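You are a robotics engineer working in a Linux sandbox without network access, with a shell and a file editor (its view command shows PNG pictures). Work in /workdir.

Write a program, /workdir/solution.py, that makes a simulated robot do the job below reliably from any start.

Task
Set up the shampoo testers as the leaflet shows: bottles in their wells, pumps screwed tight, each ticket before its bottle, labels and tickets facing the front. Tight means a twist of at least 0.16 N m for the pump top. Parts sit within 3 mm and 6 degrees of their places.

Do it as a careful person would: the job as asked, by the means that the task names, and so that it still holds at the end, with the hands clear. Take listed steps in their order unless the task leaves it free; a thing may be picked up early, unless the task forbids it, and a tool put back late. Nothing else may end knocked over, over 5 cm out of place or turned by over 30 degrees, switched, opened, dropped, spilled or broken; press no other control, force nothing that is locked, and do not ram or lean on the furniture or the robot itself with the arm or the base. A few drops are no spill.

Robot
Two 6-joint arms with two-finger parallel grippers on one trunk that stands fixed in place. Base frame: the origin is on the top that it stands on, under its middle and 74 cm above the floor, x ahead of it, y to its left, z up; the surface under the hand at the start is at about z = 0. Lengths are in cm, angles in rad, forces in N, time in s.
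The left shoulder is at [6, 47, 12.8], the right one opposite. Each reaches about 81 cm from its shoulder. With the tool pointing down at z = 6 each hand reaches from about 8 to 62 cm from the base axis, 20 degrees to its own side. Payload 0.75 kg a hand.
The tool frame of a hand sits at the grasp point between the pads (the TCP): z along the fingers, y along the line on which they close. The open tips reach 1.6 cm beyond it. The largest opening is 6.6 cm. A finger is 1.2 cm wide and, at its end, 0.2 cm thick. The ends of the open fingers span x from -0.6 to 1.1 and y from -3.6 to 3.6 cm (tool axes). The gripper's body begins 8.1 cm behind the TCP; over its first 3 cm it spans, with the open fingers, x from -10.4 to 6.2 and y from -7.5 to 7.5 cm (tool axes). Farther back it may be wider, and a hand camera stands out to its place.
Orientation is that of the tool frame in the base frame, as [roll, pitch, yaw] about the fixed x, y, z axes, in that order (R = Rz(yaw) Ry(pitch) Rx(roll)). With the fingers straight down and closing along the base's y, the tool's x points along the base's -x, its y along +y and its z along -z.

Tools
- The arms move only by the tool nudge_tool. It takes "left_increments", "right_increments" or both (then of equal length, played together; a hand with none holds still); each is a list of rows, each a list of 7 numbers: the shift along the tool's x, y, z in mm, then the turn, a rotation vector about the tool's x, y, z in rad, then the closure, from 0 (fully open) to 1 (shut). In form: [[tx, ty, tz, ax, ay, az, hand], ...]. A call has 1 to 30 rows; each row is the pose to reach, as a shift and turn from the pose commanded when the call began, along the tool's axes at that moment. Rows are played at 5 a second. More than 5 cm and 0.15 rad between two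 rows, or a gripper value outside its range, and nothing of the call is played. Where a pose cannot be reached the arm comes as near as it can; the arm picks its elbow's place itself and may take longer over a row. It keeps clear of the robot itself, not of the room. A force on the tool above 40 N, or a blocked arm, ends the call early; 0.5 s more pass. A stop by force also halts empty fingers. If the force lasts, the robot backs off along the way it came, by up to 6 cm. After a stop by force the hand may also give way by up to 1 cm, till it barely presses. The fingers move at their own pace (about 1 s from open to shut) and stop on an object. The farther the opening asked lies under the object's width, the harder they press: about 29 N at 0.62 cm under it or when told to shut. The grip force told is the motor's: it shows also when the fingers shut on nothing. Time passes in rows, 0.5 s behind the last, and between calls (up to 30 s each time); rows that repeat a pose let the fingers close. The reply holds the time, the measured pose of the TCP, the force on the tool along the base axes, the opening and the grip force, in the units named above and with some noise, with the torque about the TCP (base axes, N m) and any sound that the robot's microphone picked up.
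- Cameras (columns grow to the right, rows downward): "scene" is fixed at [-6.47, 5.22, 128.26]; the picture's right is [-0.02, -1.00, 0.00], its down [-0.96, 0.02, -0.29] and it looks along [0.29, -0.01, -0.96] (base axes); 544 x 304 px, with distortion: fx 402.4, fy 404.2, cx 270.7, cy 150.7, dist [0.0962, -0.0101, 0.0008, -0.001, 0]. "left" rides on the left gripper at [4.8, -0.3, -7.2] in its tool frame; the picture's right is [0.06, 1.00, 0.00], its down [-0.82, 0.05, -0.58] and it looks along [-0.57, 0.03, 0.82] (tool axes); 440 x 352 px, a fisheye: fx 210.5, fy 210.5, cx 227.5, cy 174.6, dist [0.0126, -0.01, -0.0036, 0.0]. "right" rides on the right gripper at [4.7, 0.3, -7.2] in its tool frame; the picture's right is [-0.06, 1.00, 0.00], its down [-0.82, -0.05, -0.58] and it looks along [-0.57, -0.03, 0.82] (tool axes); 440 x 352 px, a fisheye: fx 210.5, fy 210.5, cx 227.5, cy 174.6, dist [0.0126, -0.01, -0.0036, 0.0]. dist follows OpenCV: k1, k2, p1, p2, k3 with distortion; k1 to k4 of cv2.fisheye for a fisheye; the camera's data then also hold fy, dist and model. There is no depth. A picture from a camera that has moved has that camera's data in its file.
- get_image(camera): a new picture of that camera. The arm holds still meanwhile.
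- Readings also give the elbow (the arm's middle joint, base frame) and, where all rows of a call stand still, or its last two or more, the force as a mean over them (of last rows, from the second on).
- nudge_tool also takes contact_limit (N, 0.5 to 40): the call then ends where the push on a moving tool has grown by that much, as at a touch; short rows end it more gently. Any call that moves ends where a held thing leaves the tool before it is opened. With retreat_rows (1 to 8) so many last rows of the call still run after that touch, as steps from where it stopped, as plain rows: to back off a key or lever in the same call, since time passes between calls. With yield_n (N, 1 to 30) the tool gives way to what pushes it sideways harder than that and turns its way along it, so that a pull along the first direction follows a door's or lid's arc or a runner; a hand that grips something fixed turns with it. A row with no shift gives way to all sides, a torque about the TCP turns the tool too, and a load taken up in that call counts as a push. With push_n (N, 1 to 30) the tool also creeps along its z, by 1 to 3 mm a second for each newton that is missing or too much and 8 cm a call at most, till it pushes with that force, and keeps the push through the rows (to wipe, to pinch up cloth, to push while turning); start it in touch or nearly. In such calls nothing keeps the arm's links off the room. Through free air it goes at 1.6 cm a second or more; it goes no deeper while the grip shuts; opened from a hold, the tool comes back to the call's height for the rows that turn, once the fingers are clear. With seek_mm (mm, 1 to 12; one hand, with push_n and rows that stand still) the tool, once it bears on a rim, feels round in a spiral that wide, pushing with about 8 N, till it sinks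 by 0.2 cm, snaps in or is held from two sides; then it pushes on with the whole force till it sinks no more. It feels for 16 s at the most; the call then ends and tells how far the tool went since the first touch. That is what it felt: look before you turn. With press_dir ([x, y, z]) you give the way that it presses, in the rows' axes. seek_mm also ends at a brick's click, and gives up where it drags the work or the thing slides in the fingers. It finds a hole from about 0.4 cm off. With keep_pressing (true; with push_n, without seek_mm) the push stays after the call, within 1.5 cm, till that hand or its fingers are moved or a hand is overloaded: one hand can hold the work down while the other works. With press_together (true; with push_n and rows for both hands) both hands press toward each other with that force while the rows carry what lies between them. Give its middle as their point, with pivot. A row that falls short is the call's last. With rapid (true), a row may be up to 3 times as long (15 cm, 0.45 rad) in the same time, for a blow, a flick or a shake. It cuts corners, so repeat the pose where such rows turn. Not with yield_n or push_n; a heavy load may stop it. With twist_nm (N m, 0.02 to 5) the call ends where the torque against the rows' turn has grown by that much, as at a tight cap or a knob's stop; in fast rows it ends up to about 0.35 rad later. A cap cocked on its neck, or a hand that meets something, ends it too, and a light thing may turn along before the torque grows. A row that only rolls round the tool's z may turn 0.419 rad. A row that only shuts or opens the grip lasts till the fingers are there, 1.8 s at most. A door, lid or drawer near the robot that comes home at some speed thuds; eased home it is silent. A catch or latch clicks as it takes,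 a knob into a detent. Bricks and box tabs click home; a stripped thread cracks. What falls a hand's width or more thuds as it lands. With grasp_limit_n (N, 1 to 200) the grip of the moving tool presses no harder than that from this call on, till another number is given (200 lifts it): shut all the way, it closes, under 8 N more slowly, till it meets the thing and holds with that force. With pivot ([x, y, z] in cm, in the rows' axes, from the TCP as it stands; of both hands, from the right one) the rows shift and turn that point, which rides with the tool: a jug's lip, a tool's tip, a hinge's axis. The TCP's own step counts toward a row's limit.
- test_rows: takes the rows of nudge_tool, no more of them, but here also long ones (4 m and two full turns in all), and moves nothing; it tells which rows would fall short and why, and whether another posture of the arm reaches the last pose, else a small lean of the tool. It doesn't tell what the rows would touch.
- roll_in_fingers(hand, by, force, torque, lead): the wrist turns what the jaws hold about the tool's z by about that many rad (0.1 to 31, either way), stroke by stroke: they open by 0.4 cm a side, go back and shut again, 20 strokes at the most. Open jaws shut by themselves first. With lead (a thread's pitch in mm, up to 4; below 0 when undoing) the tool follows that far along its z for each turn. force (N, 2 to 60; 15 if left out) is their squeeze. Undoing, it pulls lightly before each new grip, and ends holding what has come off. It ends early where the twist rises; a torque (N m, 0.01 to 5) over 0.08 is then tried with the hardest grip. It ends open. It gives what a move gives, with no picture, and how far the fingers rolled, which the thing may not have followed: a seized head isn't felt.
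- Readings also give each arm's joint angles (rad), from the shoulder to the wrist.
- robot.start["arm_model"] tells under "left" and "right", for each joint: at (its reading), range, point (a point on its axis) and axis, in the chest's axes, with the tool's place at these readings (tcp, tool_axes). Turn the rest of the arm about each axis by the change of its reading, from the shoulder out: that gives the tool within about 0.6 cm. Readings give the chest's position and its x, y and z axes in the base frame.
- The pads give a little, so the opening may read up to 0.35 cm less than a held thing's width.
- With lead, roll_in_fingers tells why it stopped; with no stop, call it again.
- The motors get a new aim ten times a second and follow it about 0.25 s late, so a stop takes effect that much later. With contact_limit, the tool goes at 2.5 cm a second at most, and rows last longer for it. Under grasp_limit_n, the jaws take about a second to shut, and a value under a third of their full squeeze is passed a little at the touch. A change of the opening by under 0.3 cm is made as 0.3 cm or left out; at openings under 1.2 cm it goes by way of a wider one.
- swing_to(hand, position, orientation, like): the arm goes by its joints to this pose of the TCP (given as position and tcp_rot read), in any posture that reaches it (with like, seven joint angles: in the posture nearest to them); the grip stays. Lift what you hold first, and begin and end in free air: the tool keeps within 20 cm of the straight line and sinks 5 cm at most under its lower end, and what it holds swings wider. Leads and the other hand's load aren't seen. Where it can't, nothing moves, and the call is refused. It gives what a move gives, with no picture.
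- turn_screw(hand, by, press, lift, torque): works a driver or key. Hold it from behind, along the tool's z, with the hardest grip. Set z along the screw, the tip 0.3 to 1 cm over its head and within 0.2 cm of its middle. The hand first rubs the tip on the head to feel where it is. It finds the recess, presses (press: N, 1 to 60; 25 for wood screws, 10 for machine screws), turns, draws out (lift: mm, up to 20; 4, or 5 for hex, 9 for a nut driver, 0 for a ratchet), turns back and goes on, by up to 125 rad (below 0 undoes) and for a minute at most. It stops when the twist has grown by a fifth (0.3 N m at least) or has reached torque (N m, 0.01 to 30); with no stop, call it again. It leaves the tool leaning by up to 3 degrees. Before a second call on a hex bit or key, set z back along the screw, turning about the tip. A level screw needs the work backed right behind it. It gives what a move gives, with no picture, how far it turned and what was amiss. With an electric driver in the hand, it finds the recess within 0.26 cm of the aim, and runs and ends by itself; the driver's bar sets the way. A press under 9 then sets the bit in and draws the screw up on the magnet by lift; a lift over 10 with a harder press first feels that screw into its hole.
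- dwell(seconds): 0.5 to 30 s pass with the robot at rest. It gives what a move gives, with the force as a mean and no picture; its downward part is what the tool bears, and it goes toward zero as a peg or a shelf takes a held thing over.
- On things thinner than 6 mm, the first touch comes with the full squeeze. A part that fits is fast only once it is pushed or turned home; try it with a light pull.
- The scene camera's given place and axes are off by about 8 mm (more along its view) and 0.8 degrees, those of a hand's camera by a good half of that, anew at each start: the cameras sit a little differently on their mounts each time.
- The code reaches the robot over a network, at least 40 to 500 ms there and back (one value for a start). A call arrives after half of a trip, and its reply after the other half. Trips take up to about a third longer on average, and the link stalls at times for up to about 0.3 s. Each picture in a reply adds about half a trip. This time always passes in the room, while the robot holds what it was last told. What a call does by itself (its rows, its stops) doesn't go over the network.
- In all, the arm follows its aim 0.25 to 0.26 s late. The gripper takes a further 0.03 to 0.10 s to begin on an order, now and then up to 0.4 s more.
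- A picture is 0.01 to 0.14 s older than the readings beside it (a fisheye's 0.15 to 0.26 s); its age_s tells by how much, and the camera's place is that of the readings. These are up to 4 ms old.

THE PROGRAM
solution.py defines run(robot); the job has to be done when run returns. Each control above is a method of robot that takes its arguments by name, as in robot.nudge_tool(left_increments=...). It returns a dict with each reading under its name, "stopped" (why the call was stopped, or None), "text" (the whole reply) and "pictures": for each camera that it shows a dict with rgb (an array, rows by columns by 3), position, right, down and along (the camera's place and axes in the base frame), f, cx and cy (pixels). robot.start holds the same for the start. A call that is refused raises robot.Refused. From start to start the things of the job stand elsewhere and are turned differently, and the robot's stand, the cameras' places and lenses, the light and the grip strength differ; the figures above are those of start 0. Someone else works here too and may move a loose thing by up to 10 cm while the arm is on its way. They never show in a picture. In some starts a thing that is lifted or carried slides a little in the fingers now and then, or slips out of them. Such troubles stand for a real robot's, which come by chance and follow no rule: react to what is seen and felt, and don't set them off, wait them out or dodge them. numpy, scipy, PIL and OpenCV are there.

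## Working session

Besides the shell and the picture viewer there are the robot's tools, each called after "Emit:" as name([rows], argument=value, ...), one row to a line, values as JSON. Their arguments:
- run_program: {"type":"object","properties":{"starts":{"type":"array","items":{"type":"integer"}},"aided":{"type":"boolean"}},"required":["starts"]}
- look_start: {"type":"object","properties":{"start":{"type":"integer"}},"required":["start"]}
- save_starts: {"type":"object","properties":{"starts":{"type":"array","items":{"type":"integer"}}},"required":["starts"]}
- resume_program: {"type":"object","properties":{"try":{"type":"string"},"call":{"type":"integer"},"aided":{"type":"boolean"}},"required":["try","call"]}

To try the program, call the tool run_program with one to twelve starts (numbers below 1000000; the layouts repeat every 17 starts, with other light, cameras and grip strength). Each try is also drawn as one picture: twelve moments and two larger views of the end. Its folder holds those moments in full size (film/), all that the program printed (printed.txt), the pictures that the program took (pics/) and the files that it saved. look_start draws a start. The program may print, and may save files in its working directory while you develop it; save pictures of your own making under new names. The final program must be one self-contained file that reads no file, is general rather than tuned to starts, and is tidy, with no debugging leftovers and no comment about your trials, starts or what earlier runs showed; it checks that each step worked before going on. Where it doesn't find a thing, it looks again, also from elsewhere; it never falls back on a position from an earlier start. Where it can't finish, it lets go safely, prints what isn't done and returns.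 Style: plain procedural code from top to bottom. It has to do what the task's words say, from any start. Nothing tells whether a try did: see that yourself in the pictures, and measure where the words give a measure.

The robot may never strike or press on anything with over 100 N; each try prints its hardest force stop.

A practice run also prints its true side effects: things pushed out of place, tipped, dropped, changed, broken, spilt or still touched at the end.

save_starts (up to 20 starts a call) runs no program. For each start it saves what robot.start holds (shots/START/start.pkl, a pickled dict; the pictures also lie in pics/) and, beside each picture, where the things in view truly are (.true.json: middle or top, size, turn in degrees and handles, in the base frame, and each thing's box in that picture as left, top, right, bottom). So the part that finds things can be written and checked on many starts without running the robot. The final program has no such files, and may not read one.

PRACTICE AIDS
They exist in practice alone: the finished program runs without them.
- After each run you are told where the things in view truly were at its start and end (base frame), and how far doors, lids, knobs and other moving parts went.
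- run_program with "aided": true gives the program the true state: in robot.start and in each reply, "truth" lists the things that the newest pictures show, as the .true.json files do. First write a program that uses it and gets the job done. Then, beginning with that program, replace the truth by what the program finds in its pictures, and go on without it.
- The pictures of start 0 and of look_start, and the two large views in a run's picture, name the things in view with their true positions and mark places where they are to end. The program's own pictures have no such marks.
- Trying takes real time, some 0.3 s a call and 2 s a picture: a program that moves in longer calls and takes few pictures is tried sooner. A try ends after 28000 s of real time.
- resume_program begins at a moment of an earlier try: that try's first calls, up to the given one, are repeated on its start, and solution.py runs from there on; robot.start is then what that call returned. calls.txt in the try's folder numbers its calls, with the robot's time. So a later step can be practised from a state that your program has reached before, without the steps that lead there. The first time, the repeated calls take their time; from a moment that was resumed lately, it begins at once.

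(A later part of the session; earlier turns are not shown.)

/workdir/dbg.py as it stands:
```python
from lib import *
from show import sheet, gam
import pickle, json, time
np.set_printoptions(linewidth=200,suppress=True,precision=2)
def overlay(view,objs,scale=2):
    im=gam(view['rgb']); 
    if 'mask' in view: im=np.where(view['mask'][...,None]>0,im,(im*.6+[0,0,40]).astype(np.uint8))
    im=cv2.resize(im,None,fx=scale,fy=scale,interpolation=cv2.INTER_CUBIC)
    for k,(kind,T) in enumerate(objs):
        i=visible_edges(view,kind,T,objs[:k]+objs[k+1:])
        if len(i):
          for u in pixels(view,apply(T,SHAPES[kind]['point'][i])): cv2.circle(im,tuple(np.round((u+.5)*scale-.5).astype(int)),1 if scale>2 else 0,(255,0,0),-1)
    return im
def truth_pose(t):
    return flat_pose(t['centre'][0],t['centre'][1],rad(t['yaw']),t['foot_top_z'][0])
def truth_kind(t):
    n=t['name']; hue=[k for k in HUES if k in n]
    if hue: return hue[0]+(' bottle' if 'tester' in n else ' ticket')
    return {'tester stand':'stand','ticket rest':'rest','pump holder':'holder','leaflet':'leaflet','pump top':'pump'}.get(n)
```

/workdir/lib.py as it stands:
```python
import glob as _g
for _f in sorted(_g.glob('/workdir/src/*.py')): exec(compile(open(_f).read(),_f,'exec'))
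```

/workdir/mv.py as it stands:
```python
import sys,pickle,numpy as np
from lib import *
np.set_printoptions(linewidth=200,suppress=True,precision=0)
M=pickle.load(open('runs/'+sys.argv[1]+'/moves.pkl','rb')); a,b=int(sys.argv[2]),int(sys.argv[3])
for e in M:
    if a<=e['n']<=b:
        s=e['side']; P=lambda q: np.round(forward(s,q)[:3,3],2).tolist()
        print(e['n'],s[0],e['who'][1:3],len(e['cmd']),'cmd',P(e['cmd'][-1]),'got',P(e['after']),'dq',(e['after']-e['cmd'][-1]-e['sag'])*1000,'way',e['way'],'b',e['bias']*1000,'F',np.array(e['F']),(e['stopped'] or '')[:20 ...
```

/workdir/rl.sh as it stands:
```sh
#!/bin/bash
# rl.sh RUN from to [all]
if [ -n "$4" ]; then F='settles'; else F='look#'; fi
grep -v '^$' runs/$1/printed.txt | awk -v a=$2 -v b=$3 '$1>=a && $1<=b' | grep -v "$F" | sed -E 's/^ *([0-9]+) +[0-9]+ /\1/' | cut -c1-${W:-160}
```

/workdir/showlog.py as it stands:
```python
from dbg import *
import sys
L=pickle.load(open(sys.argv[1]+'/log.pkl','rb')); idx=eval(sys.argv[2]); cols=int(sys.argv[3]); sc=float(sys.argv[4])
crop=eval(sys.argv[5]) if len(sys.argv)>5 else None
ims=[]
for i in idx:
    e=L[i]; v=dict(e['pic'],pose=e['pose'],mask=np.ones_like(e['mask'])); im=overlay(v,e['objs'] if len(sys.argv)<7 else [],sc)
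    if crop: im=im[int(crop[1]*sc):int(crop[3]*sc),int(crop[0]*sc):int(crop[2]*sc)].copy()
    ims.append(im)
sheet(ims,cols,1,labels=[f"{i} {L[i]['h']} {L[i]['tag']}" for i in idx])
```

Emit:
run_program(starts=[63,64,65,66,67,68,72,75], aided=true)

```text
start 63: the program ran to its end; ended at 1890 s after 812 calls; force stops 0; side effects: none; picture: runs/048_start63/film.png
truly, at the start (base frame, cm): tester stand middle [33.7, -1.3, 1.7], turned -91.0 degrees; wild fig tester middle [36.3, 27.2, 5.3], turned -70.0 degrees; wild fig ticket middle [23.2, -2.6, 3.1], turned -88.0 degrees; olive leaf tester middle [48.1, 24.8, 5.3], turned -141.0 degrees; olive leaf ticket middle [23.4, -10.1, 3.1], turned -88.0 degrees; almond tester middle [28.9, 19.4, 5.3], turned -8.0 degrees; almond ticket middle [23.0, 4.9, 3.1], turned -88.0 degrees; pump top middle [22.6, -31.5, 1.5], turned 76.0 degrees; pump top middle [13.5, -17.0, 1.3], turned 171.0 degrees; pump top middle [48.0, 1.5, 1.3], turned 93.0 degrees; pump holder middle [32.9, -28.1, 4.9], turned -93.0 degrees; ticket rest middle [23.2, -2.6, 1.1], turned -88.0 degrees; leaflet middle [63.3, -4.8, 13.3], turned -94.0 degrees; lane divider middle [36.5, 37.0, 5.9], turned 0.0 degrees; divider rest middle [36.5, 37.0, 1.5], turned 0.0 degrees
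truly, at the end (base frame, cm): tester stand middle [33.7, -1.3, 1.7], turned -91.0 degrees; wild fig tester middle [35.8, 8.2, 6.1], turned -92.0 degrees; wild fig ticket middle [29.3, 8.2, 4.2], turned -91.0 degrees; olive leaf tester middle [35.6, -1.3, 6.1], turned -93.0 degrees; olive leaf ticket middle [29.2, -1.2, 4.2], turned -91.0 degrees; almond tester middle [35.2, -10.9, 6.1], turned -90.0 degrees; almond ticket middle [28.9, -10.7, 4.2], turned -91.0 degrees; pump top middle [35.7, 7.5, 7.6], turned -8.0 degrees; pump top middle [35.3, -11.6, 7.6], turned 1.0 degrees; pump top middle [35.9, -0.6, 7.6], turned 152.0 degrees; new bud box middle [28.0, 48.2, 3.8], turned 86.0 degrees; new bud box middle [36.8, 48.2, 3.8], turned -93.0 degrees; lane divider middle [36.5, 37.0, 5.9], turned 0.0 degrees; divider rest middle [36.5, 37.0, 1.5], turned 0.0 degrees; pump holder middle [32.9, -28.1, 4.9], turned -93.0 degrees; new bud box middle [45.6, 48.2, 3.8], turned -82.0 degrees
le
 801  1864  tighten pump 2
 806  1878   look#141 stand:78/201 olive bo:89/38 pump 2:74/21 est[-0.04 1.84 0.84 yaw-1 tilt0] true[-0.03 1.90 foot0.8 yaw-2 tilt0]
 806  1878   see_nozzle True [1.35 0.52 0.  ] [ 0.01 -0.01  9.3 ] yaw-115 sum12.5 true[yaw-117 top13.4 tilt0]
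 806  1878  put_in_place pump 3 almond bottle
 806  1878  tighten pump 3
 810  1884   look#142 stand:83/165 almond b:94/38 pump 3:71/21 est[9.59 1.68 0.83 yaw1 tilt1] true[9.57 1.67 foot0.8 yaw1 tilt0]
 810  1884   see_nozzle True [1.24 0.39 0.  ] [0.01 0.   9.33] yaw91 sum21.8 true[yaw92 top13.4 tilt0]
 810  1884  put_in_place fig ticket stand
 810  1884  put_in_place olive ticket stand
 810  1884  put_in_place almond ticket stand
The testers are set up.
VERDICT OK 1889s 812 calls fb 0.2/-1/0 ft 0.1/0/2 fp 13.4 ob 0.2/-2/0 ot 0.2/0/0 op 13.4 ab 0.1/1/0 at 0.0/0/0 ap 13.4
settles 81 err pct [0.11 0.15 0.2  0.39] calls 0.9 {'left': array([ 5., 12.,  9.,  4.,  3.,  5.]), 'right': array([ 4., 12.,  6.,  2.,  3.,  5.])}

start 64: the program ran to its end; ended at 1628 s after 768 calls; force stops 0; side effects: none; picture: runs/048_start64/film.png
truly, at the start (base frame, cm): tester stand middle [33.6, 9.9, 1.7], turned -90.0 degrees; wild fig tester middle [36.8, 31.2, 5.3], turned -51.0 degrees; wild fig ticket middle [19.9, 9.9, 3.1], turned -92.0 degrees; olive leaf tester middle [44.8, 30.6, 5.3], turned -36.0 degrees; olive leaf ticket middle [19.6, 2.4, 3.1], turned -92.0 degrees; almond tester middle [26.0, 38.7, 5.3], turned 74.0 degrees; almond ticket middle [20.2, 17.4, 3.1], turned -92.0 degrees; pump top middle [25.9, -12.6, 1.3], turned -33.0 degrees; pump top middle [28.0, -23.8, 0.8], turned -154.0 degrees; pump top middle [48.6, -6.5, 1.3], turned 51.0 degrees; pump holder middle [37.3, -15.4, 4.9], turned -90.0 degrees; ticket rest middle [19.9, 9.9, 1.1], turned -92.0 degrees; lane divider middle [36.5, 47.0, 5.9], turned 0.0 degrees; divider rest middle [36.5, 47.0, 1.5], turned 0.0 degrees; leaflet middle [64.2, 8.1, 13.3], turned -90.0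 degrees; new bud box middle [36.8, 58.2, 3.8], turned -93.0 degrees
truly, at the end (base frame, cm): tester stand middle [33.6, 9.9, 1.7], turned -90.0 degrees; wild fig tester middle [35.5, 19.4, 6.1], turned -91.0 degrees; wild fig ticket middle [29.0, 19.3, 4.2], turned -90.0 degrees; olive leaf tester middle [35.4, 9.9, 6.1], turned -90.0 degrees; olive leaf ticket middle [29.0, 9.9, 4.2], turned -90.0 degrees; almond tester middle [35.3, 0.4, 6.1], turned -91.0 degrees; almond ticket middle [28.9, 0.4, 4.2], turned -91.0 degrees; pump top middle [35.8, 10.5, 7.6], turned 151.0 degrees; pump top middle [35.6, -0.3, 7.6], turned 22.0 degrees; pump top middle [35.2, 20.1, 7.6], turned -161.0 degrees; lane divider middle [36.5, 47.0, 5.9], turned 0.0 degrees; new bud box middle [28.0, 58.2, 3.8], turned 86.0 degrees; divider rest middle [36.5, 47.0, 1.5], turned 0.0 degrees; new bud box middle [36.8, 58.2, 3.8], turned -93.0 degrees; new bud box middle [45.6, 58.2, 3.8], turned -82.0 degrees; pump holder middle [37.4, -15.3, 4.9], turned -90.0 degrees

 758  1612  tighten pump 2
 762  1617   look#135 stand:81/191 olive bo:90/38 pump 2:71/24 est[-0.03 1.89 0.81 yaw0 tilt1] true[0.00 1.80 foot0.8 yaw0 tilt0]
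 762  1617   see_nozzle True [1.08 0.44 0.  ] [-0.02  0.03  9.44] yaw-119 sum12.6 true[yaw-119 top13.4 tilt0]
 762  1617  put_in_place pump 3 almond bottle
 762  1617  tighten pump 3
 766  1623   look#136 stand:85/199 almond b:95/38 pump 3:80/24 est[9.49 1.72 0.89 yaw-1 tilt0] true[9.50 1.70 foot0.8 yaw-1 tilt0]
 766  1623   see_nozzle True [0.93 0.52 0.  ] [0.01 0.04 9.26] yaw114 sum15.0 true[yaw112 top13.4 tilt0]
 766  1623  put_in_place fig ticket stand
 766  1623  put_in_place olive ticket stand
 766  1623  put_in_place almond ticket stand
The testers are set up.
VERDICT OK 1628s 768 calls fb 0.1/-1/0 ft 0.1/0/2 fp 13.4 ob 0.0/0/0 ot 0.0/0/0 op 13.4 ab 0.1/-1/0 at 0.1/-1/0 ap 13.4
settles 73 err pct [0.11 0.15 0.22 0.37] calls 1.2 {'left': array([ 5., 11.,  9.,  1.,  2.,  6.]), 'right': array([ 6., 14.,  6.,  3.,  2.,  5.])}

start 65: the program ran to its end; ended at 1516 s after 737 calls; force stops 0; side effects: none; picture: runs/048_start65/film.png
truly, at the start (base frame, cm): tester stand middle [37.2, -2.2, 1.7], turned -72.0 degrees; wild fig tester middle [35.9, 23.5, 5.3], turned 22.0 degrees; wild fig ticket middle [23.0, -1.0, 3.1], turned -90.0 degrees; olive leaf tester middle [49.3, 22.8, 5.3], turned -128.0 degrees; olive leaf ticket middle [23.0, -8.5, 3.1], turned -90.0 degrees; almond tester middle [18.5, 16.8, 5.3], turned -61.0 degrees; almond ticket middle [23.0, 6.5, 3.1], turned -90.0 degrees; pump top middle [18.7, -26.4, 1.3], turned 165.0 degrees; pump top middle [15.5, -18.6, 1.3], turned -156.0 degrees; pump top middle [53.6, -32.3, 1.3], turned -49.0 degrees; pump holder middle [36.1, -29.9, 4.9], turned -92.0 degrees; ticket rest middle [23.0, -1.0, 1.1], turned -90.0 degrees; lane divider middle [36.5, 37.0, 5.9], turned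 0.0 degrees; divider rest middle [36.5, 37.0, 1.5], turned 0.0 degrees; leaflet middle [63.7, -7.3, 13.3], turned -92.0 degrees; new bud box middle [36.8, 48.2, 3.8], turned -93.0 degrees
truly, at the end (base frame, cm): tester stand middle [37.2, -2.2, 1.7], turned -72.0 degrees; wild fig tester middle [36.0, 7.4, 6.1], turned -72.0 degrees; wild fig ticket middle [29.9, 5.5, 4.2], turned -72.0 degrees; olive leaf tester middle [38.9, -1.6, 6.1], turned -71.0 degrees; olive leaf ticket middle [32.8, -3.6, 4.2], turned -72.0 degrees; almond tester middle [41.7, -10.8, 6.1], turned -73.0 degrees; almond ticket middle [35.6, -12.6, 4.2], turned -72.0 degrees; pump top middle [35.9, 8.1, 7.6], turned -173.0 degrees; pump top middle [38.7, -0.9, 7.6], turned -169.0 degrees; pump top middle [41.0, -10.7, 7.6], turned -102.0 degrees; new bud box middle [28.0, 48.2, 3.8], turned 86.0 degrees; new bud box middle [36.8, 48.2, 3.8], turned -93.0 degrees; lane divider middle [36.5, 37.0, 5.9], turned 0.0 degrees; divider rest middle [36.5, 37.0, 1.5], turned 0.0 degrees; pump holder middle [36.1, -29.9, 4.9], turned -92.0 degrees; new bud box middle [45.6, 48.2, 3.8], turned -82.0 degrees
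26  1494  tighten pump 2
 731  1506   look#129 stand:83/167 olive bo:86/38 pump 2:86/25 est[-0.13 1.90 0.79 yaw0 tilt2] true[-0.05 1.80 foot0.8 yaw1 tilt0]
 731  1506   see_nozzle True [ 1.26  0.57 -3.  ] [-0.01  0.04  9.39] yaw-95 sum12.4 true[yaw-97 top13.4 tilt0]
 731  1506  put_in_place pump 3 almond bottle
 731  1506  tighten pump 3
 735  1511   look#130 stand:85/129 almond b:93/38 pump 3:71/24 est[9.57 1.65 0.88 yaw-0 tilt0] true[9.57 1.62 foot0.8 yaw-1 tilt0]
 735  1511   see_nozzle True [1.22 0.4  0.  ] [-0.01 -0.03  9.46] yaw-32 sum12.6 true[yaw-30 top13.4 tilt0]
 735  1511  put_in_place fig ticket stand
 735  1511  put_in_place olive ticket stand
 735  1511  put_in_place almond ticket stand
The testers are set up.
VERDICT OK 1515s 737 calls fb 0.1/0/0 ft 0.1/0/0 fp 13.4 ob 0.1/1/0 ot 0.0/0/0 op 13.4 ab 0.1/-1/0 at 0.1/0/0 ap 13.4
settles 69 err pct [0.11 0.16 0.2  0.29] calls 1.2 {'left': array([ 6., 14.,  4.,  4.,  2.,  6.]), 'right': array([ 6., 12.,  7.,  1.,  3.,  3.])}

start 66: the program ran to its end; ended at 1632 s after 792 calls; force stops 0; side effects: none; picture: runs/048_start66/film.png
truly, at the start (base frame, cm): tester stand middle [29.5, -1.0, 1.7], turned -90.0 degrees; wild fig tester middle [31.8, 23.4, 5.3], turned -76.0 degrees; wild fig ticket middle [14.0, 1.7, 3.1], turned -104.0 degrees; olive leaf tester middle [43.0, 16.4, 5.3], turned -111.0 degrees; olive leaf ticket middle [12.1, -5.5, 3.1], turned -104.0 degrees; almond tester middle [18.5, 23.9, 5.3], turned 3.0 degrees; almond ticket middle [15.9, 9.0, 3.1], turned -104.0 degrees; pump top middle [43.7, 0.9, 1.3], turned -90.0 degrees; pump top middle [21.7, -31.6, 1.3], turned -4.0 degrees; pump top middle [28.2, -29.4, 1.2], turned 48.0 degrees; pump holder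 middle [25.1, -25.7, 4.9], turned -89.0 degrees; leaflet middle [58.6, 1.0, 13.3], turned -86.0 degrees; ticket rest middle [14.0, 1.7, 1.1], turned -104.0 degrees; lane divider middle [31.5, 37.0, 5.9], turned 0.0 degrees; divider rest middle [31.5, 37.0, 1.5], turned 0.0 degrees
truly, at the end (base frame, cm): tester stand middle [29.5, -1.0, 1.7], turned -90.0 degrees; wild fig tester middle [31.2, 8.6, 6.1], turned -88.0 degrees; wild fig ticket middle [24.9, 8.5, 4.2], turned -90.0 degrees; olive leaf tester middle [31.2, -1.0, 6.1], turned -90.0 degrees; olive leaf ticket middle [24.9, -0.9, 4.2], turned -90.0 degrees; almond tester middle [31.3, -10.6, 6.1], turned -90.0 degrees; almond ticket middle [24.9, -10.5, 4.2], turned -90.0 degrees; pump top middle [31.4, -1.7, 7.6], turned 15.0 degrees; pump top middle [30.8, 9.2, 7.6], turned -149.0 degrees; pump top middle [31.4, -9.9, 7.6], turned 174.0 degrees; new bud box middle [23.0, 48.2, 3.8], turned 86.0 degrees; lane divider middle [31.5, 37.0, 5.9], turned 0.0 degrees; new bud box middle [31.8, 48.2, 3.8], turned -93.0 degrees; divider rest middle [31.5, 37.0, 1.5], turned 0.0 degrees; pump holder middle [25.1, -25.7, 4.9], turned -89.0 degrees; new bud box middle [40.6, 48.2, 3.8], turned -82.0 degrees
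bottle
 781  1610  tighten pump 2
 786  1622   look#137 stand:79/201 olive bo:91/38 pump 2:93/21 est[-0.02 1.75 0.79 yaw0 tilt0] true[0.00 1.70 foot0.8 yaw0 tilt0]
 786  1622   see_nozzle True [1.2  0.49 0.  ] [0.02 0.02 9.37] yaw104 sum12.4 true[yaw105 top13.4 tilt0]
 786  1622  put_in_place pump 3 almond bottle
 786  1622  tighten pump 3
 790  1627   look#138 stand:83/167 almond b:95/39 pump 3:75/22 est[9.64 1.80 0.81 yaw-0 tilt0] true[9.60 1.80 foot0.8 yaw0 tilt0]
 790  1627   see_nozzle True [1.27 0.37 0.  ] [-0.01  0.    9.32] yaw-96 sum12.4 true[yaw-96 top13.4 tilt0]
 790  1627  put_in_place fig ticket stand
 790  1627  put_in_place olive ticket stand
 790  1627  put_in_place almond ticket stand
The testers are set up.
VERDICT OK 1631s 792 calls fb 0.1/2/0 ft 0.0/0/0 fp 13.4 ob 0.1/0/0 ot 0.1/0/0 op 13.4 ab 0.1/0/0 at 0.0/0/0 ap 13.4
settles 73 err pct [0.12 0.17 0.25 0.51] calls 1.3 {'left': array([ 8., 13., 10.,  3.,  6.,  5.]), 'right': array([ 6., 10.,  8.,  2.,  4.,  3.])}

start 67: the program ran to its end; ended at 1399 s after 717 calls; force stops 0; side effects: none; picture: runs/048_start67/film.png
truly, at the start (base frame, cm): tester stand middle [35.3, 13.3, 1.7], turned -90.0 degrees; wild fig tester middle [34.1, 40.6, 5.3], turned -68.0 degrees; wild fig ticket middle [20.3, 16.8, 3.1], turned -81.0 degrees; olive leaf tester middle [50.6, 37.1, 5.3], turned -150.0 degrees; olive leaf ticket middle [21.4, 9.4, 3.1], turned -81.0 degrees; almond tester middle [23.7, 33.7, 5.3], turned -34.0 degrees; almond ticket middle [19.2, 24.2, 3.1], turned -81.0 degrees; pump top middle [31.4, -19.3, 0.8], turned -124.0 degrees; pump top middle [48.9, 6.9, 1.3], turned -19.0 degrees; pump top middle [19.0, -3.9, 1.3], turned -7.0 degrees; pump holder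 middle [35.1, -11.0, 4.9], turned -85.0 degrees; lane divider middle [36.5, 52.0, 5.9], turned 0.0 degrees; divider rest middle [36.5, 52.0, 1.5], turned 0.0 degrees; ticket rest middle [20.3, 16.8, 1.1], turned -81.0 degrees; new bud box middle [36.8, 63.2, 3.8], turned -93.0 degrees; new bud box middle [45.6, 63.2, 3.8], turned -82.0 degrees
truly, at the end (base frame, cm): tester stand middle [35.3, 13.3, 1.7], turned -90.0 degrees; wild fig tester middle [37.1, 22.8, 6.1], turned -91.0 degrees; wild fig ticket middle [30.7, 22.8, 4.2], turned -90.0 degrees; olive leaf tester middle [37.1, 13.3, 6.1], turned -91.0 degrees; olive leaf ticket middle [30.6, 13.3, 4.2], turned -90.0 degrees; almond tester middle [37.1, 3.8, 6.1], turned -90.0 degrees; almond ticket middle [30.7, 3.7, 4.2], turned -90.0 degrees; pump top middle [37.2, 4.5, 7.6], turned 171.0 degrees; pump top middle [37.2, 14.0, 7.6], turned 171.0 degrees; pump top middle [36.9, 22.1, 7.6], turned -19.0 degrees; lane divider middle [36.5, 52.0, 5.9], turned 0.0 degrees; new bud box middle [28.0, 63.2, 3.8], turned 86.0 degrees; divider rest middle [36.5, 52.0, 1.5], turned 0.0 degrees; new bud box middle [36.8, 63.2, 3.8], turned -93.0 degrees; ticket rest middle [20.2, 17.0, 1.1], turned -82.0 degrees; new bud box middle [45.6, 63.2, 3.8], turned -82.0 degrees
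07  1385  tighten pump 2
 711  1390   look#136 stand:80/200 olive bo:92/38 pump 2:76/23 est[-0.06 1.74 0.83 yaw-1 tilt0] true[0.00 1.80 foot0.8 yaw-1 tilt0]
 711  1390   see_nozzle True [1.13 0.4  0.  ] [-0.02  0.02  9.4 ] yaw-97 sum12.4 true[yaw-99 top13.4 tilt0]
 711  1390  put_in_place pump 3 almond bottle
 711  1390  tighten pump 3
 715  1394   look#137 stand:86/204 almond b:94/38 pump 3:76/24 est[9.44 1.77 0.85 yaw1 tilt0] true[9.50 1.80 foot0.8 yaw0 tilt0]
 715  1394   see_nozzle True [ 0.98  0.31 -3.  ] [-0.03  0.02  9.37] yaw-98 sum12.5 true[yaw-99 top13.4 tilt0]
 715  1394  put_in_place fig ticket stand
 715  1394  put_in_place olive ticket stand
 715  1394  put_in_place almond ticket stand
The testers are set up.
VERDICT OK 1399s 717 calls fb 0.1/-1/0 ft 0.1/0/0 fp 13.4 ob 0.1/-1/0 ot 0.0/0/3 op 13.4 ab 0.1/0/0 at 0.1/0/0 ap 13.4
settles 75 err pct [0.1  0.14 0.17 0.28] calls 0.4 {'left': array([ 5., 10.,  7.,  1.,  3.,  7.]), 'right': array([ 4., 12.,  7.,  4.,  2.,  6.])}

start 68: the program ran to its end; ended at 1649 s after 782 calls; force stops 0; side effects: none; picture: runs/048_start68/film.png
truly, at the start (base frame, cm): tester stand middle [40.1, -0.7, 1.7], turned -93.0 degrees; wild fig tester middle [33.3, 19.0, 5.3], turned -68.0 degrees; wild fig ticket middle [28.6, 0.0, 3.1], turned -93.0 degrees; olive leaf tester middle [46.2, 30.6, 5.3], turned -146.0 degrees; olive leaf ticket middle [28.2, -7.5, 3.1], turned -93.0 degrees; almond tester middle [23.0, 23.1, 5.3], turned 61.0 degrees; almond ticket middle [29.1, 7.4, 3.1], turned -93.0 degrees; pump top middle [23.0, 3.6, 1.3], turned -50.0 degrees; pump top middle [22.6, -19.7, 1.3], turned -175.0 degrees; pump top middle [29.2, -15.6, 0.8], turned 51.0 degrees; pump holder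 middle [39.7, -24.2, 4.9], turned -93.0 degrees; ticket rest middle [28.6, 0.0, 1.1], turned -93.0 degrees; leaflet middle [61.2, 10.6, 13.3], turned -92.0 degrees; lane divider middle [36.5, 42.0, 5.9], turned 0.0 degrees; divider rest middle [36.5, 42.0, 1.5], turned 0.0 degrees
truly, at the end (base frame, cm): tester stand middle [40.1, -0.7, 1.7], turned -93.0 degrees; wild fig tester middle [42.5, 8.6, 6.1], turned -93.0 degrees; wild fig ticket middle [36.1, 9.1, 4.2], turned -93.0 degrees; olive leaf tester middle [42.0, -0.8, 6.1], turned -92.0 degrees; olive leaf ticket middle [35.5, -0.4, 4.2], turned -93.0 degrees; almond tester middle [41.2, -10.4, 6.1], turned -94.0 degrees; almond ticket middle [35.0, -9.8, 4.2], turned -93.0 degrees; pump top middle [41.3, -9.7, 7.6], turned 174.0 degrees; pump top middle [42.2, -0.1, 7.6], turned 160.0 degrees; pump top middle [42.3, 7.8, 7.6], turned -11.0 degrees; new bud box middle [28.0, 53.2, 3.8], turned 86.0 degrees; lane divider middle [36.5, 42.0, 5.9], turned 0.0 degrees; new bud box middle [36.8, 53.2, 3.8], turned -93.0 degrees; divider rest middle [36.5, 42.0, 1.5], turned 0.0 degrees; new bud box middle [45.6, 53.2, 3.8], turned -82.0 degrees; pump holder middle [39.7, -24.3, 4.9], turned -93.0 degrees
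tle
 771  1625  tighten pump 2
 776  1638   look#141 stand:82/174 olive bo:86/38 pump 2:80/22 est[0.01 1.95 0.72 yaw1 tilt1] true[0.00 1.90 foot0.8 yaw1 tilt0]
 776  1638   see_nozzle True [1.34 0.56 0.  ] [0.01 0.02 9.41] yaw-108 sum12.5 true[yaw-107 top13.4 tilt0]
 776  1638  put_in_place pump 3 almond bottle
 776  1638  tighten pump 3
 780  1644   look#142 stand:83/137 almond b:95/38 pump 3:85/24 est[9.60 1.73 0.77 yaw-0 tilt0] true[9.63 1.61 foot0.8 yaw-1 tilt0]
 780  1644   see_nozzle True [1.27 0.38 3.  ] [-0.03  0.02  9.35] yaw-94 sum12.3 true[yaw-93 top13.4 tilt0]
 780  1644  put_in_place fig ticket stand
 780  1644  put_in_place olive ticket stand
 780  1644  put_in_place almond ticket stand
The testers are set up.
VERDICT OK 1648s 782 calls fb 0.2/0/0 ft 0.2/0/0 fp 13.4 ob 0.2/1/0 ot 0.1/0/0 op 13.4 ab 0.2/-1/0 at 0.1/0/0 ap 13.4
settles 77 err pct [0.09 0.14 0.17 0.65] calls 0.9 {'left': array([ 5., 12.,  8.,  4.,  4.,  5.]), 'right': array([ 5., 11.,  7.,  3.,  2.,  5.])}

start 72: the program ran to its end; ended at 1597 s after 755 calls; force stops 0; side effects: none; picture: runs/048_start72/film.png
truly, at the start (base frame, cm): tester stand middle [29.9, 6.3, 1.7], turned -87.0 degrees; wild fig tester middle [29.7, 26.6, 5.3], turned 33.0 degrees; wild fig ticket middle [13.5, 7.1, 3.1], turned -105.0 degrees; olive leaf tester middle [42.5, 27.2, 5.3], turned -84.0 degrees; olive leaf ticket middle [11.6, -0.1, 3.1], turned -105.0 degrees; almond tester middle [21.6, 28.9, 5.3], turned -31.0 degrees; almond ticket middle [15.3, 14.4, 3.1], turned -105.0 degrees; pump top middle [32.3, -31.1, 1.8], turned -175.0 degrees; pump top middle [42.3, -18.4, 1.3], turned -137.0 degrees; pump top middle [9.7, -13.2, 1.3], turned 159.0 degrees; pump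 holder middle [29.8, -26.6, 4.9], turned -85.0 degrees; leaflet middle [54.4, -0.8, 13.3], turned -85.0 degrees; lane divider middle [31.5, 42.0, 5.9], turned 0.0 degrees; divider rest middle [31.5, 42.0, 1.5], turned 0.0 degrees; ticket rest middle [13.5, 7.1, 1.1], turned -105.0 degrees; new bud box middle [31.8, 53.2, 3.8], turned -93.0 degrees
truly, at the end (base frame, cm): tester stand middle [29.9, 6.3, 1.7], turned -87.0 degrees; wild fig tester middle [31.3, 15.9, 6.1], turned -90.0 degrees; wild fig ticket middle [24.9, 15.5, 4.2], turned -87.0 degrees; olive leaf tester middle [31.7, 6.3, 6.1], turned -88.0 degrees; olive leaf ticket middle [25.3, 6.0, 4.2], turned -87.0 degrees; almond tester middle [32.1, -3.2, 6.1], turned -88.0 degrees; almond ticket middle [25.7, -3.4, 4.2], turned -88.0 degrees; pump top middle [32.2, -2.5, 7.6], turned 171.0 degrees; pump top middle [31.3, 6.9, 7.6], turned -143.0 degrees; pump top middle [31.5, 16.6, 7.6], turned 166.0 degrees; new bud box middle [23.0, 53.2, 3.8], turned 86.0 degrees; lane divider middle [31.5, 42.0, 5.9], turned 0.0 degrees; new bud box middle [31.8, 53.2, 3.8], turned -93.0 degrees; divider rest middle [31.5, 42.0, 1.5], turned 0.0 degrees; pump holder middle [29.8, -26.6, 4.9], turned -85.0 degrees; new bud box middle [40.6, 53.2, 3.8], turned -82.0 degrees
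  1574  tighten pump 2
 748  1579   look#135 stand:81/198 olive bo:90/39 pump 2:66/24 est[0.09 1.82 0.86 yaw-1 tilt1] true[0.09 1.80 foot0.8 yaw-1 tilt0]
 748  1579   see_nozzle True [1.15 0.47 3.  ] [-0.04  0.02  9.15] yaw-56 sum12.5 true[yaw-56 top13.4 tilt0]
 748  1579  put_in_place pump 3 almond bottle
 748  1579  tighten pump 3
 753  1592   look#136 stand:84/198 almond b:94/38 pump 3:92/24 est[9.53 1.86 0.78 yaw-0 tilt1] true[9.60 1.70 foot0.8 yaw-1 tilt0]
 753  1592   see_nozzle True [1.29 0.47 0.  ] [-0.02  0.01  9.34] yaw-100 sum12.6 true[yaw-102 top13.4 tilt0]
 753  1592  put_in_place fig ticket stand
 753  1592  put_in_place olive ticket stand
 753  1592  put_in_place almond ticket stand
The testers are set up.
VERDICT OK 1596s 755 calls fb 0.2/-3/0 ft 0.1/0/0 fp 13.4 ob 0.1/-1/0 ot 0.1/0/0 op 13.4 ab 0.1/-1/0 at 0.1/-1/0 ap 13.4
settles 75 err pct [0.11 0.15 0.22 0.29] calls 1.0 {'left': array([ 7., 11.,  6.,  1.,  4.,  4.]), 'right': array([ 6., 12., 10.,  2.,  2.,  7.])}

start 75: the program ran to its end; ended at 1913 s after 889 calls; force stops 0; side effects: none; picture: runs/048_start75/film.png
truly, at the start (base frame, cm): tester stand middle [34.3, 19.7, 1.7], turned -93.0 degrees; wild fig tester middle [36.6, 46.1, 5.3], turned -89.0 degrees; wild fig ticket middle [18.6, 21.7, 3.1], turned -109.0 degrees; olive leaf tester middle [49.8, 43.4, 5.3], turned -86.0 degrees; olive leaf ticket middle [16.1, 14.6, 3.1], turned -109.0 degrees; almond tester middle [23.9, 40.5, 5.3], turned -12.0 degrees; almond ticket middle [21.0, 28.8, 3.1], turned -109.0 degrees; pump top middle [14.7, -4.1, 1.3], turned 7.0 degrees; pump top middle [28.4, -13.5, 1.3], turned -131.0 degrees; pump top middle [49.2, 21.3, 1.3], turned -18.0 degrees; lane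 divider middle [36.5, 57.0, 5.9], turned 0.0 degrees; divider rest middle [36.5, 57.0, 1.5], turned 0.0 degrees; new bud box middle [36.8, 68.2, 3.8], turned -93.0 degrees; new bud box middle [45.6, 68.2, 3.8], turned -82.0 degrees; new bud box middle [28.0, 68.2, 3.8], turned 86.0 degrees; ticket rest middle [18.6, 21.7, 1.1], turned -109.0 degrees
truly, at the end (base frame, cm): tester stand middle [34.3, 19.7, 1.7], turned -93.0 degrees; wild fig tester middle [36.6, 29.1, 6.1], turned -94.0 degrees; wild fig ticket middle [30.2, 29.3, 4.2], turned -93.0 degrees; olive leaf tester middle [36.2, 19.5, 6.1], turned -93.0 degrees; olive leaf ticket middle [29.8, 20.0, 4.2], turned -93.0 degrees; almond tester middle [35.7, 10.2, 6.1], turned -93.0 degrees; almond ticket middle [29.2, 10.4, 4.2], turned -94.0 degrees; pump top middle [36.1, 9.6, 7.6], turned 33.0 degrees; pump top middle [36.8, 28.4, 7.6], turned 21.0 degrees; pump top middle [36.4, 20.2, 7.6], turned 158.0 degrees; lane divider middle [36.5, 57.0, 5.9], turned 0.0 degrees; divider rest middle [36.5, 57.0, 1.5], turned 0.0 degrees; new bud box middle [28.0, 68.2, 3.8], turned 86.0 degrees; ticket rest middle [18.5, 21.8, 1.1], turned -110.0 degrees; new bud box middle [36.8, 68.2, 3.8], turned -93.0 degrees; new bud box middle [45.6, 68.2, 3.8], turned -82.0 degrees
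ttle
 879  1898  tighten pump 2
 883  1903   look#172 stand:76/210 olive bo:92/38 pump 2:55/21 est[0.03 1.88 0.89 yaw1 tilt1] true[0.10 1.91 foot0.8 yaw-0 tilt0]
 883  1903   see_nozzle True [1.23 0.52 0.  ] [-0.02  0.03  9.36] yaw-109 sum12.5 true[yaw-109 top13.4 tilt0]
 883  1903  put_in_place pump 3 almond bottle
 883  1903  tighten pump 3
 887  1908   look#173 stand:87/172 almond b:93/38 pump 3:72/21 est[9.39 1.76 0.91 yaw-0 tilt0] true[9.41 1.90 foot0.8 yaw-0 tilt0]
 887  1908   see_nozzle True [1.06 0.4  0.  ] [-0.01  0.    9.26] yaw127 sum12.5 true[yaw126 top13.4 tilt0]
 887  1908  put_in_place fig ticket stand
 887  1908  put_in_place olive ticket stand
 887  1908  put_in_place almond ticket stand
The testers are set up.
VERDICT OK 1912s 889 calls fb 0.1/-1/0 ft 0.1/0/0 fp 13.4 ob 0.2/0/0 ot 0.2/0/2 op 13.4 ab 0.2/0/0 at 0.1/-1/0 ap 13.4
settles 83 err pct [0.1  0.16 0.19 0.32] calls 0.9 {'left': array([4., 9., 5., 1., 2., 6.]), 'right': array([ 4., 12.,  7.,  5.,  2.,  5.])}
```

```bash
cd /workdir && cat > anom.sh <<'E'
#!/bin/bash
# anom.sh RUNPREFIX : oddities of each start
for d in runs/$1_start*; do echo "== ${d#runs/} $(grep -c 'dip ' $d/printed.txt) dips, moves $(grep -c ' pick_up [a-z]* [a-z0-9]* <' $d/printed.txt), $(grep -o 'VERDICT [A-Z]*' $d/printed.txt)"
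grep -E 'False|lose|-> None|STOP|TEXT|failed|let_go|feel_in|put_aside|find_fallen|Traceback|Error|Not done|~([1-9]|0\.[7-9])' $d/printed.txt | grep -v ' roll ' | sed -E 's/^ *([0-9]+) +[0-9]+ +/\1 /; s/ est\[.*//' | cut -c1-${W:-130} | head -${N:-14}; done
E
chmod +x anom.sh; ./anom.sh 048
```

```text
== 048_start63 6 dips, moves 10, VERDICT OK
262 lower 0 -> False 0.80 Fz 6.4
527 lower 0 -> False 0.68 Fz 10.3
762 watch_ticket left almond ticket -> False 
773 lower 0 -> False 0.52 Fz 16.8
== 048_start64 3 dips, moves 11, VERDICT OK
512 lower 0 -> False 0.72 Fz 8.0
618 watch_ticket right fig ticket -> False 
== 048_start65 3 dips, moves 10, VERDICT OK
258 lower 0 -> False 0.80 Fz 5.4
592 watch_ticket right fig ticket -> False 
== 048_start66 8 dips, moves 10, VERDICT OK
252 lower 0 -> False 0.90 Fz 8.4
372 look#59 pump 2:80/128~0.8,11 
== 048_start67 3 dips, moves 12, VERDICT OK
263 lower 0 -> False 0.59 Fz 7.7
364 look#65 stand:68/64 pump 2:77/52~1.6,3
596 watch_ticket right fig ticket -> False 
626 watch_ticket right olive ticket -> False 
== 048_start68 3 dips, moves 11, VERDICT OK
288 lower 0 -> False 0.68 Fz 7.8
548 lower 0 -> False 0.66 Fz 9.0
== 048_start72 5 dips, moves 10, VERDICT OK
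208 lower 1.7 -> False 2.31 Fz 10.6
504 lower 0 -> False 0.76 Fz 9.3
612 watch_ticket right fig ticket -> False 
== 048_start75 3 dips, moves 14, VERDICT OK
238 look#42 stand:88/84 pump 1:78/42~2.2,6 fig bott:51/39
262 lose pump 1 -> None 
277 recheck_fixtures  -> None 
277 find_fallen pump 1 True 0.92 [37.56 23.34  4.98] [ 0.91 -0.41  0.03] (57s)
320 STOP nudge_tool stopped in row 8 (left hand): the held thing left the tool; the commanded pose is now the measured one
321 go_to failed left [34.73 27.6  22.91] q [ 1.13 -0.16  2.59 -2.02  1.36  2.39]
321 put_down -> False 
321 let_go left 4.60
323 lose pump 1 -> None 
341 recheck_fixtures  -> None 
341 find_fallen pump 1 True 0.80 [49.27 36.25  1.62] [-0.38 -0.93 -0.03] (46s)
585 STOP nudge_tool stopped in row 9 (right hand): the held thing left the tool; the commanded pose is now the measured one
586 go_to failed right [35.31  9.83 23.28] q [ 1.38  0.97  0.41 -1.16  1.46  1.31]
586 put_down -> False 
```

```bash
cd /workdir && W=170 ./rl.sh 048_start75 215 345 all | grep -v 'settle\|go_to off' | head -60;  W=170 ./rl.sh 048_start75 570 640 all | grep -v 'settle\|go_to off' | head -30
```

```text
219   look#38 stand:88/169 almond b:99/72 est[9.51 1.82 0.83 yaw-0 tilt0] true[9.61 1.91 foot0.8 yaw-0 tilt0]
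219 put_in_place pump 1 fig bottle
219  plan_move pump 1 fig bottle -> <left tilt40 w3.1 c2.9 final> (26s)
219  pick_up pump 1 <left tilt40 w3.1 c2.9 final>
224   look#39 pump 1:82/74~0.4,1 
229   look#40 pump 1:86/60 
234   look#41 pump 1:77/34~0.2,2 
234  put_down pump 1 <left tilt40 w3.1 c2.9 final>
238   look#42 stand:88/84 pump 1:78/42~2.2,6 fig bott:51/39 est[-10.75 2.61 20.66 yaw-45 tilt6] 
241   look#43 stand:86/80 pump 1:80/33 fig bott:75/9! est[-9.51 1.66 20.06 yaw-46 tilt1] 
245   lower 3.4 -> True 3.05 Fz 1.8
247   look#44 stand:86/106 pump 1:54/37 fig bott:52/29~0.1,7 est[-9.41 1.73 13.67 yaw-46 tilt1] 
251   look#45 stand:85/95 pump 1:58/38 fig bott:53/12! est[-8.19 1.18 13.70 yaw-47 tilt8] 
253   lower 1.2 -> True 0.84 Fz 1.2
254   lower 0 -> True -0.42 Fz 1.3
259   look#46 stand:85/176 pump 1:35/44! est[-0.00 0.00 10.05 yaw-46 tilt0] 
262   look#47 stand:86/148 pump 1:50/33! est[0.00 0.00 10.05 yaw-46 tilt0] 
262   lose pump 1 -> None 
265  look#48 stand:75/146 
268  look#49 stand:82/146 
271  look#50 stand:73/134 
274  look#51 stand:81/185 
277  look#52 stand:83/194 
277  recheck_fixtures  -> None 
277  find_fallen pump 1 True 0.92 [37.56 23.34  4.98] [ 0.91 -0.41  0.03] (57s)
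277  study pump 1
280   look#53 stand:89/170 pump 1:94/41 
283   look#54 stand:87/223 pump 1:93/56 
283  plan_move pump 1 fig bottle -> <left tilt122 w0.4 c4.8 [48. 33.]> (4s)
283  pick_up pump 1 <left tilt122 w0.4 c4.8 [48. 33.]>
288   look#55 stand:60/267! pump 1:81/67 
291   look#56 stand:63/238! pump 1:79/68 
297   look#57 stand:65/256! pump 1:98/11! est[-4.04 2.71 6.87 yaw154 tilt89] 
297  put_down pump 1 <left tilt122 w0.4 c4.8 [48. 33.]>
300   lower 0 -> True -0.13 Fz 4.3
305   look#58 pump 1:85/65~0.3,1 
305  plan_move pump 1 fig bottle -> <left tilt80 w3.1 c1.5 final> (4s)
305  pick_up pump 1 <left tilt80 w3.1 c1.5 final>
309   look#59 stand:54/104! pump 1:86/126~0.3,12 
312   look#60 stand:83/64 pump 1:89/141 
319   look#61 pump 1:72/99~0.6,13 
319  put_down pump 1 <left tilt80 w3.1 c1.5 final>
320   STOP nudge_tool stopped in row 8 (left hand): the held thing left the tool; the commanded pose is now the measured one
321   go_to failed left [34.73 27.6  22.91] q [ 1.13 -0.16  2.59 -2.02  1.36  2.39]
321  put_down -> False 
321  let_go left 4.60
323   lose pump 1 -> None 
327  look#62 stand:85/170 
330  look#63 stand:74/112 
334  look#64 stand:90/130 
338  look#65 stand:86/204 
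341  look#66 stand:88/163 
341  recheck_fixtures  -> None 
341  find_fallen pump 1 True 0.80 [49.27 36.25  1.62] [-0.38 -0.93 -0.03] (46s)
341  study pump 1
344   look#67 stand:60/45! pump 1:84/42 
571  look#106 stand:87/228 olive bo:85/38 pump 2:75/22 est[-0.00 1.91 0.88 yaw1 tilt1] true[0.10 1.91 foot0.8 yaw-0 tilt0]
571  see_nozzle True [1.33 0.49 0.  ] [-0.01  0.02  9.37] yaw-109 sum12.5 true[yaw-109 top13.4 tilt0]
571 put_in_place pump 3 almond bottle
571  plan_move pump 3 almond bottle -> <right tilt70 w3.1 c2.0 final> (4s)
571  pick_up pump 3 <right tilt70 w3.1 c2.0 final>
576   look#107 pump 3:88/133 
579   look#108 pump 3:88/134 
584   look#109 pump 3:86/92 
584  put_down pump 3 <right tilt70 w3.1 c2.0 final>
585   STOP nudge_tool stopped in row 9 (right hand): the held thing left the tool; the commanded pose is now the measured one
586   go_to failed right [35.31  9.83 23.28] q [ 1.38  0.97  0.41 -1.16  1.46  1.31]
586  put_down -> False 
586  let_go right 4.60
588   lose pump 3 -> None 
592  look#110 
595  look#111 stand:88/39 
598  look#112 
602  look#113 
605  look#114 
605  recheck_fixtures  -> None 
605  find_fallen pump 3 False 0.44 (35s)
605  find pump 3 -> True (7s)
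605  study pump 3
608   look#115 pump 3:90/45 
612   look#116 pump 3:95/60~0.3,22 
612  plan_move pump 3 almond bottle -> <right tilt80 w3.1 c1.8 final> (6s)
612  pick_up pump 3 <right tilt80 w3.1 c1.8 final>
616   look#117 pump 3:86/126~0.3,4 
619   look#118 pump 3:90/136 
626   look#119 pump 3:85/96 
```

View /workdir/runs/048_start75/film.png

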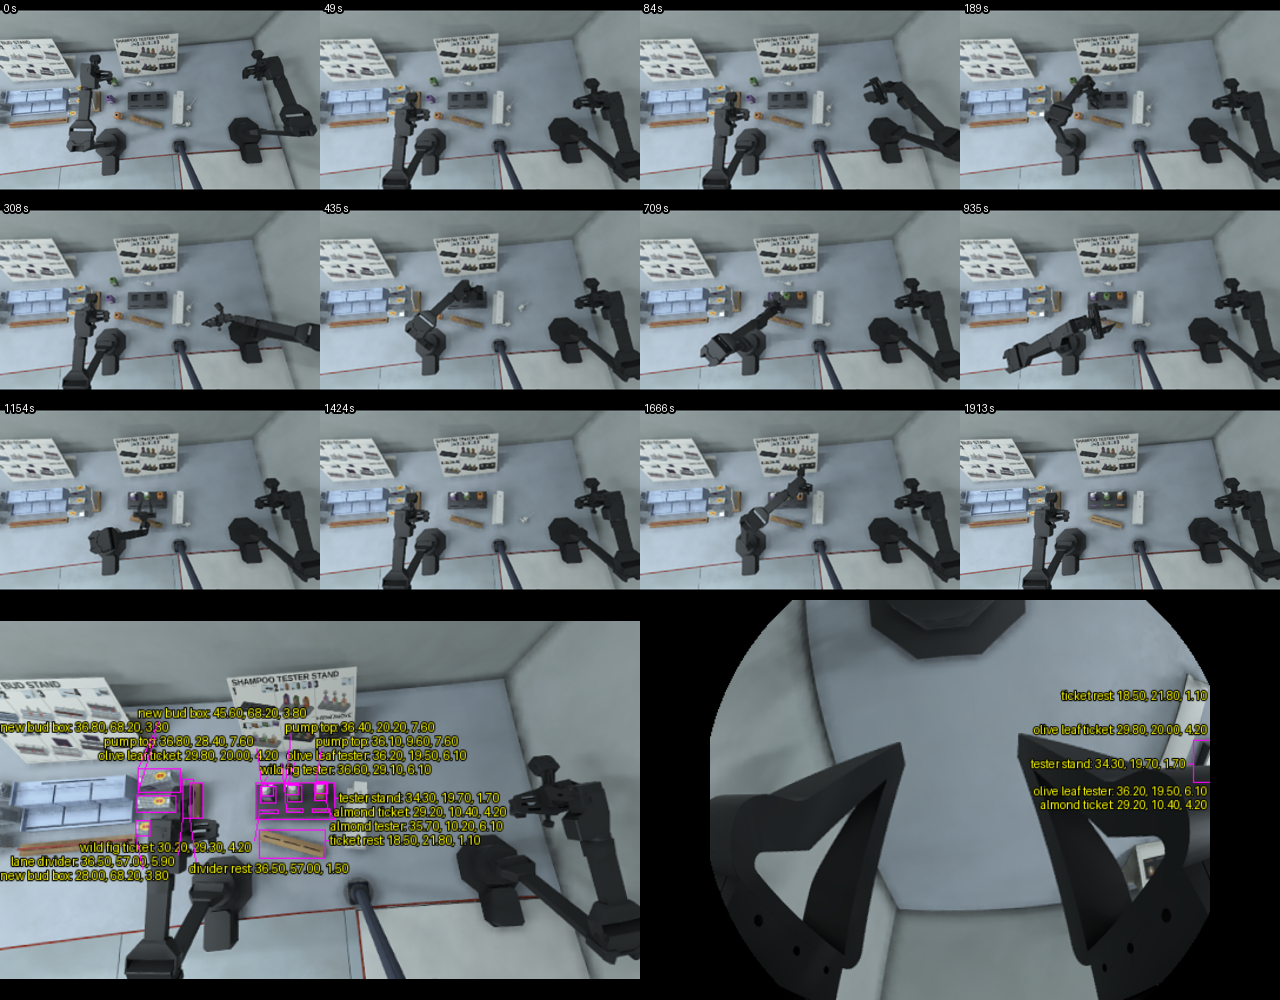

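```bash
cd /workdir && python showlog.py runs/048_start75 "[41,42,43,44,45,46]" 3 2 "(80,0,380,300)"; python mv.py 048_start75 234 256 | cut -c1-200
```

```text
234 l ['go_to', 'go_'] 55 cmd [36.26, 28.72, 24.21] got [36.29, 28.67, 23.92] dq [-2. -7. -7. -3. -0.  2.] way [-1.  1.  1. -1.  1. -1.] b [0. 0. 0. 0. 0. 0.] F [1. 1. 1.]  q 
238 l ['slide', 'reach'] 8 cmd [35.62, 27.91, 24.7] got [35.43, 27.81, 23.49] dq [ 6.  9.  9. -5.  3.  4.] way [-1. -1. -1.  1. -1. -1.] b [0. 0. 0. 0. 0. 0.] F [ 0. -1. -2.]  q 
241 l ['slide', 'reach'] 3 cmd [35.67, 27.84, 24.01] got [35.4, 27.84, 23.39] dq [  3. -10.   8.   1.  -2.   4.] way [-1.  1. -1.  1.  1. -1.] b [0. 0. 0. 0. 0. 0.] F [-2.  2. -1.]  q 
242 l ['settle_', 'reach'] 3 cmd [35.63, 27.7, 24.33] got [35.43, 27.81, 23.41] dq [ 0.  0.  7. -0.  5. -0.] way [ 0.  0. -1.  0. -1.  0.] b [0. 0. 0. 0. 0. 0.] F [-2.  1. -2.]  q 
243 l ['settle_', 'reach'] 3 cmd [35.51, 27.86, 24.78] got [35.41, 27.81, 23.52] dq [ 1. 10.  7. -0.  2.  1.] way [ 0. -1. -1.  0.  0.  0.] b [-0. -0. -1.  0. -0.  0.] F [-1. -0. -2.]  q 
244 l ['slide', 'lower'] 14 cmd [35.65, 27.74, 17.34] got [35.53, 27.69, 17.17] dq [ -1. -10.  -9.   4.   4.  -7.] way [ 0.  1.  1. -1. -1.  1.] b [-0.  0. -1.  0. -1. -0.] F [ 0. -1.  2.]  q 
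247 l ['slide', 'reach'] 9 cmd [34.79, 25.81, 17.36] got [34.6, 26.17, 16.72] dq [ -5. -12.   9.   3.  -3.  -5.] way [ 1.  1. -1. -1.  1.  1.] b [-0.  0. -1.  0. -1. -0.] F [-2.  4. -2.]  q 
248 l ['settle_', 'reach'] 3 cmd [34.8, 25.8, 17.72] got [34.66, 26.08, 16.86] dq [-3.  1.  5. -1.  4.  1.] way [ 1.  0. -1. -1.  0.  0.] b [-0.  0. -1.  0. -1. -0.] F [ 1.  1. -1.]  q 
251 l ['slide', 'reach'] 3 cmd [34.91, 26.05, 17.26] got [34.59, 26.12, 16.73] dq [  5. -10.   6.  -3.   1.   2.] way [-1.  1. -1.  1.  1. -1.] b [-1. -0. -0.  1. -2. -1.] F [-2.  3. -2.]  q 
252 l ['slide', 'lower'] 8 cmd [34.9, 26.13, 14.79] got [34.69, 25.98, 14.59] dq [  5. -12.  -6.  -0.   3.  -3.] way [-1.  1.  1. -1. -1.  1.] b [-1. -0. -0.  1. -2. -1.] F [-1. -0.  1.]  q 
253 l ['slide', 'lower'] 6 cmd [34.91, 26.12, 13.59] got [34.7, 26.05, 13.33] dq [  3. -12.  -4.   1.   2.  -4.] way [-1.  1.  1. -1. -1.  1.] b [-1. -0. -0.  1. -2. -1.] F [0. 0. 1.]  q 
254 l ['relax', 'put_down'] 3 cmd [34.88, 25.94, 14.06] got [34.71, 26.02, 13.3] dq [ 1.  0.  1. -2. -0.  2.] way [-0.  0.  0. -0. -0.  0.] b [-1. -0. -0.  1. -2. -1.] F [-0. -1. -0.]  q 
255 l ['put_down', 'g'] 2 cmd [34.88, 25.94, 14.06] got [34.71, 26.02, 13.3] dq [ 1.  0.  1. -2. -0.  2.] way [-0.  0.  0. -0. -0.  0.] b [-1. -0. -0.  1. -2. -1.] F [ 1. -1. -1.]  q 
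256 l ['slide', 'back_off'] 8 cmd [32.57, 23.0, 18.72] got [32.54, 23.23, 17.58] dq [-5.  7.  6. -1. -1. -1.] way [ 1. -1. -1.  1.  1. -1.] b [-1. -0. -0.  1. -2. -1.] F [-0.  1. -2.]  q 
```

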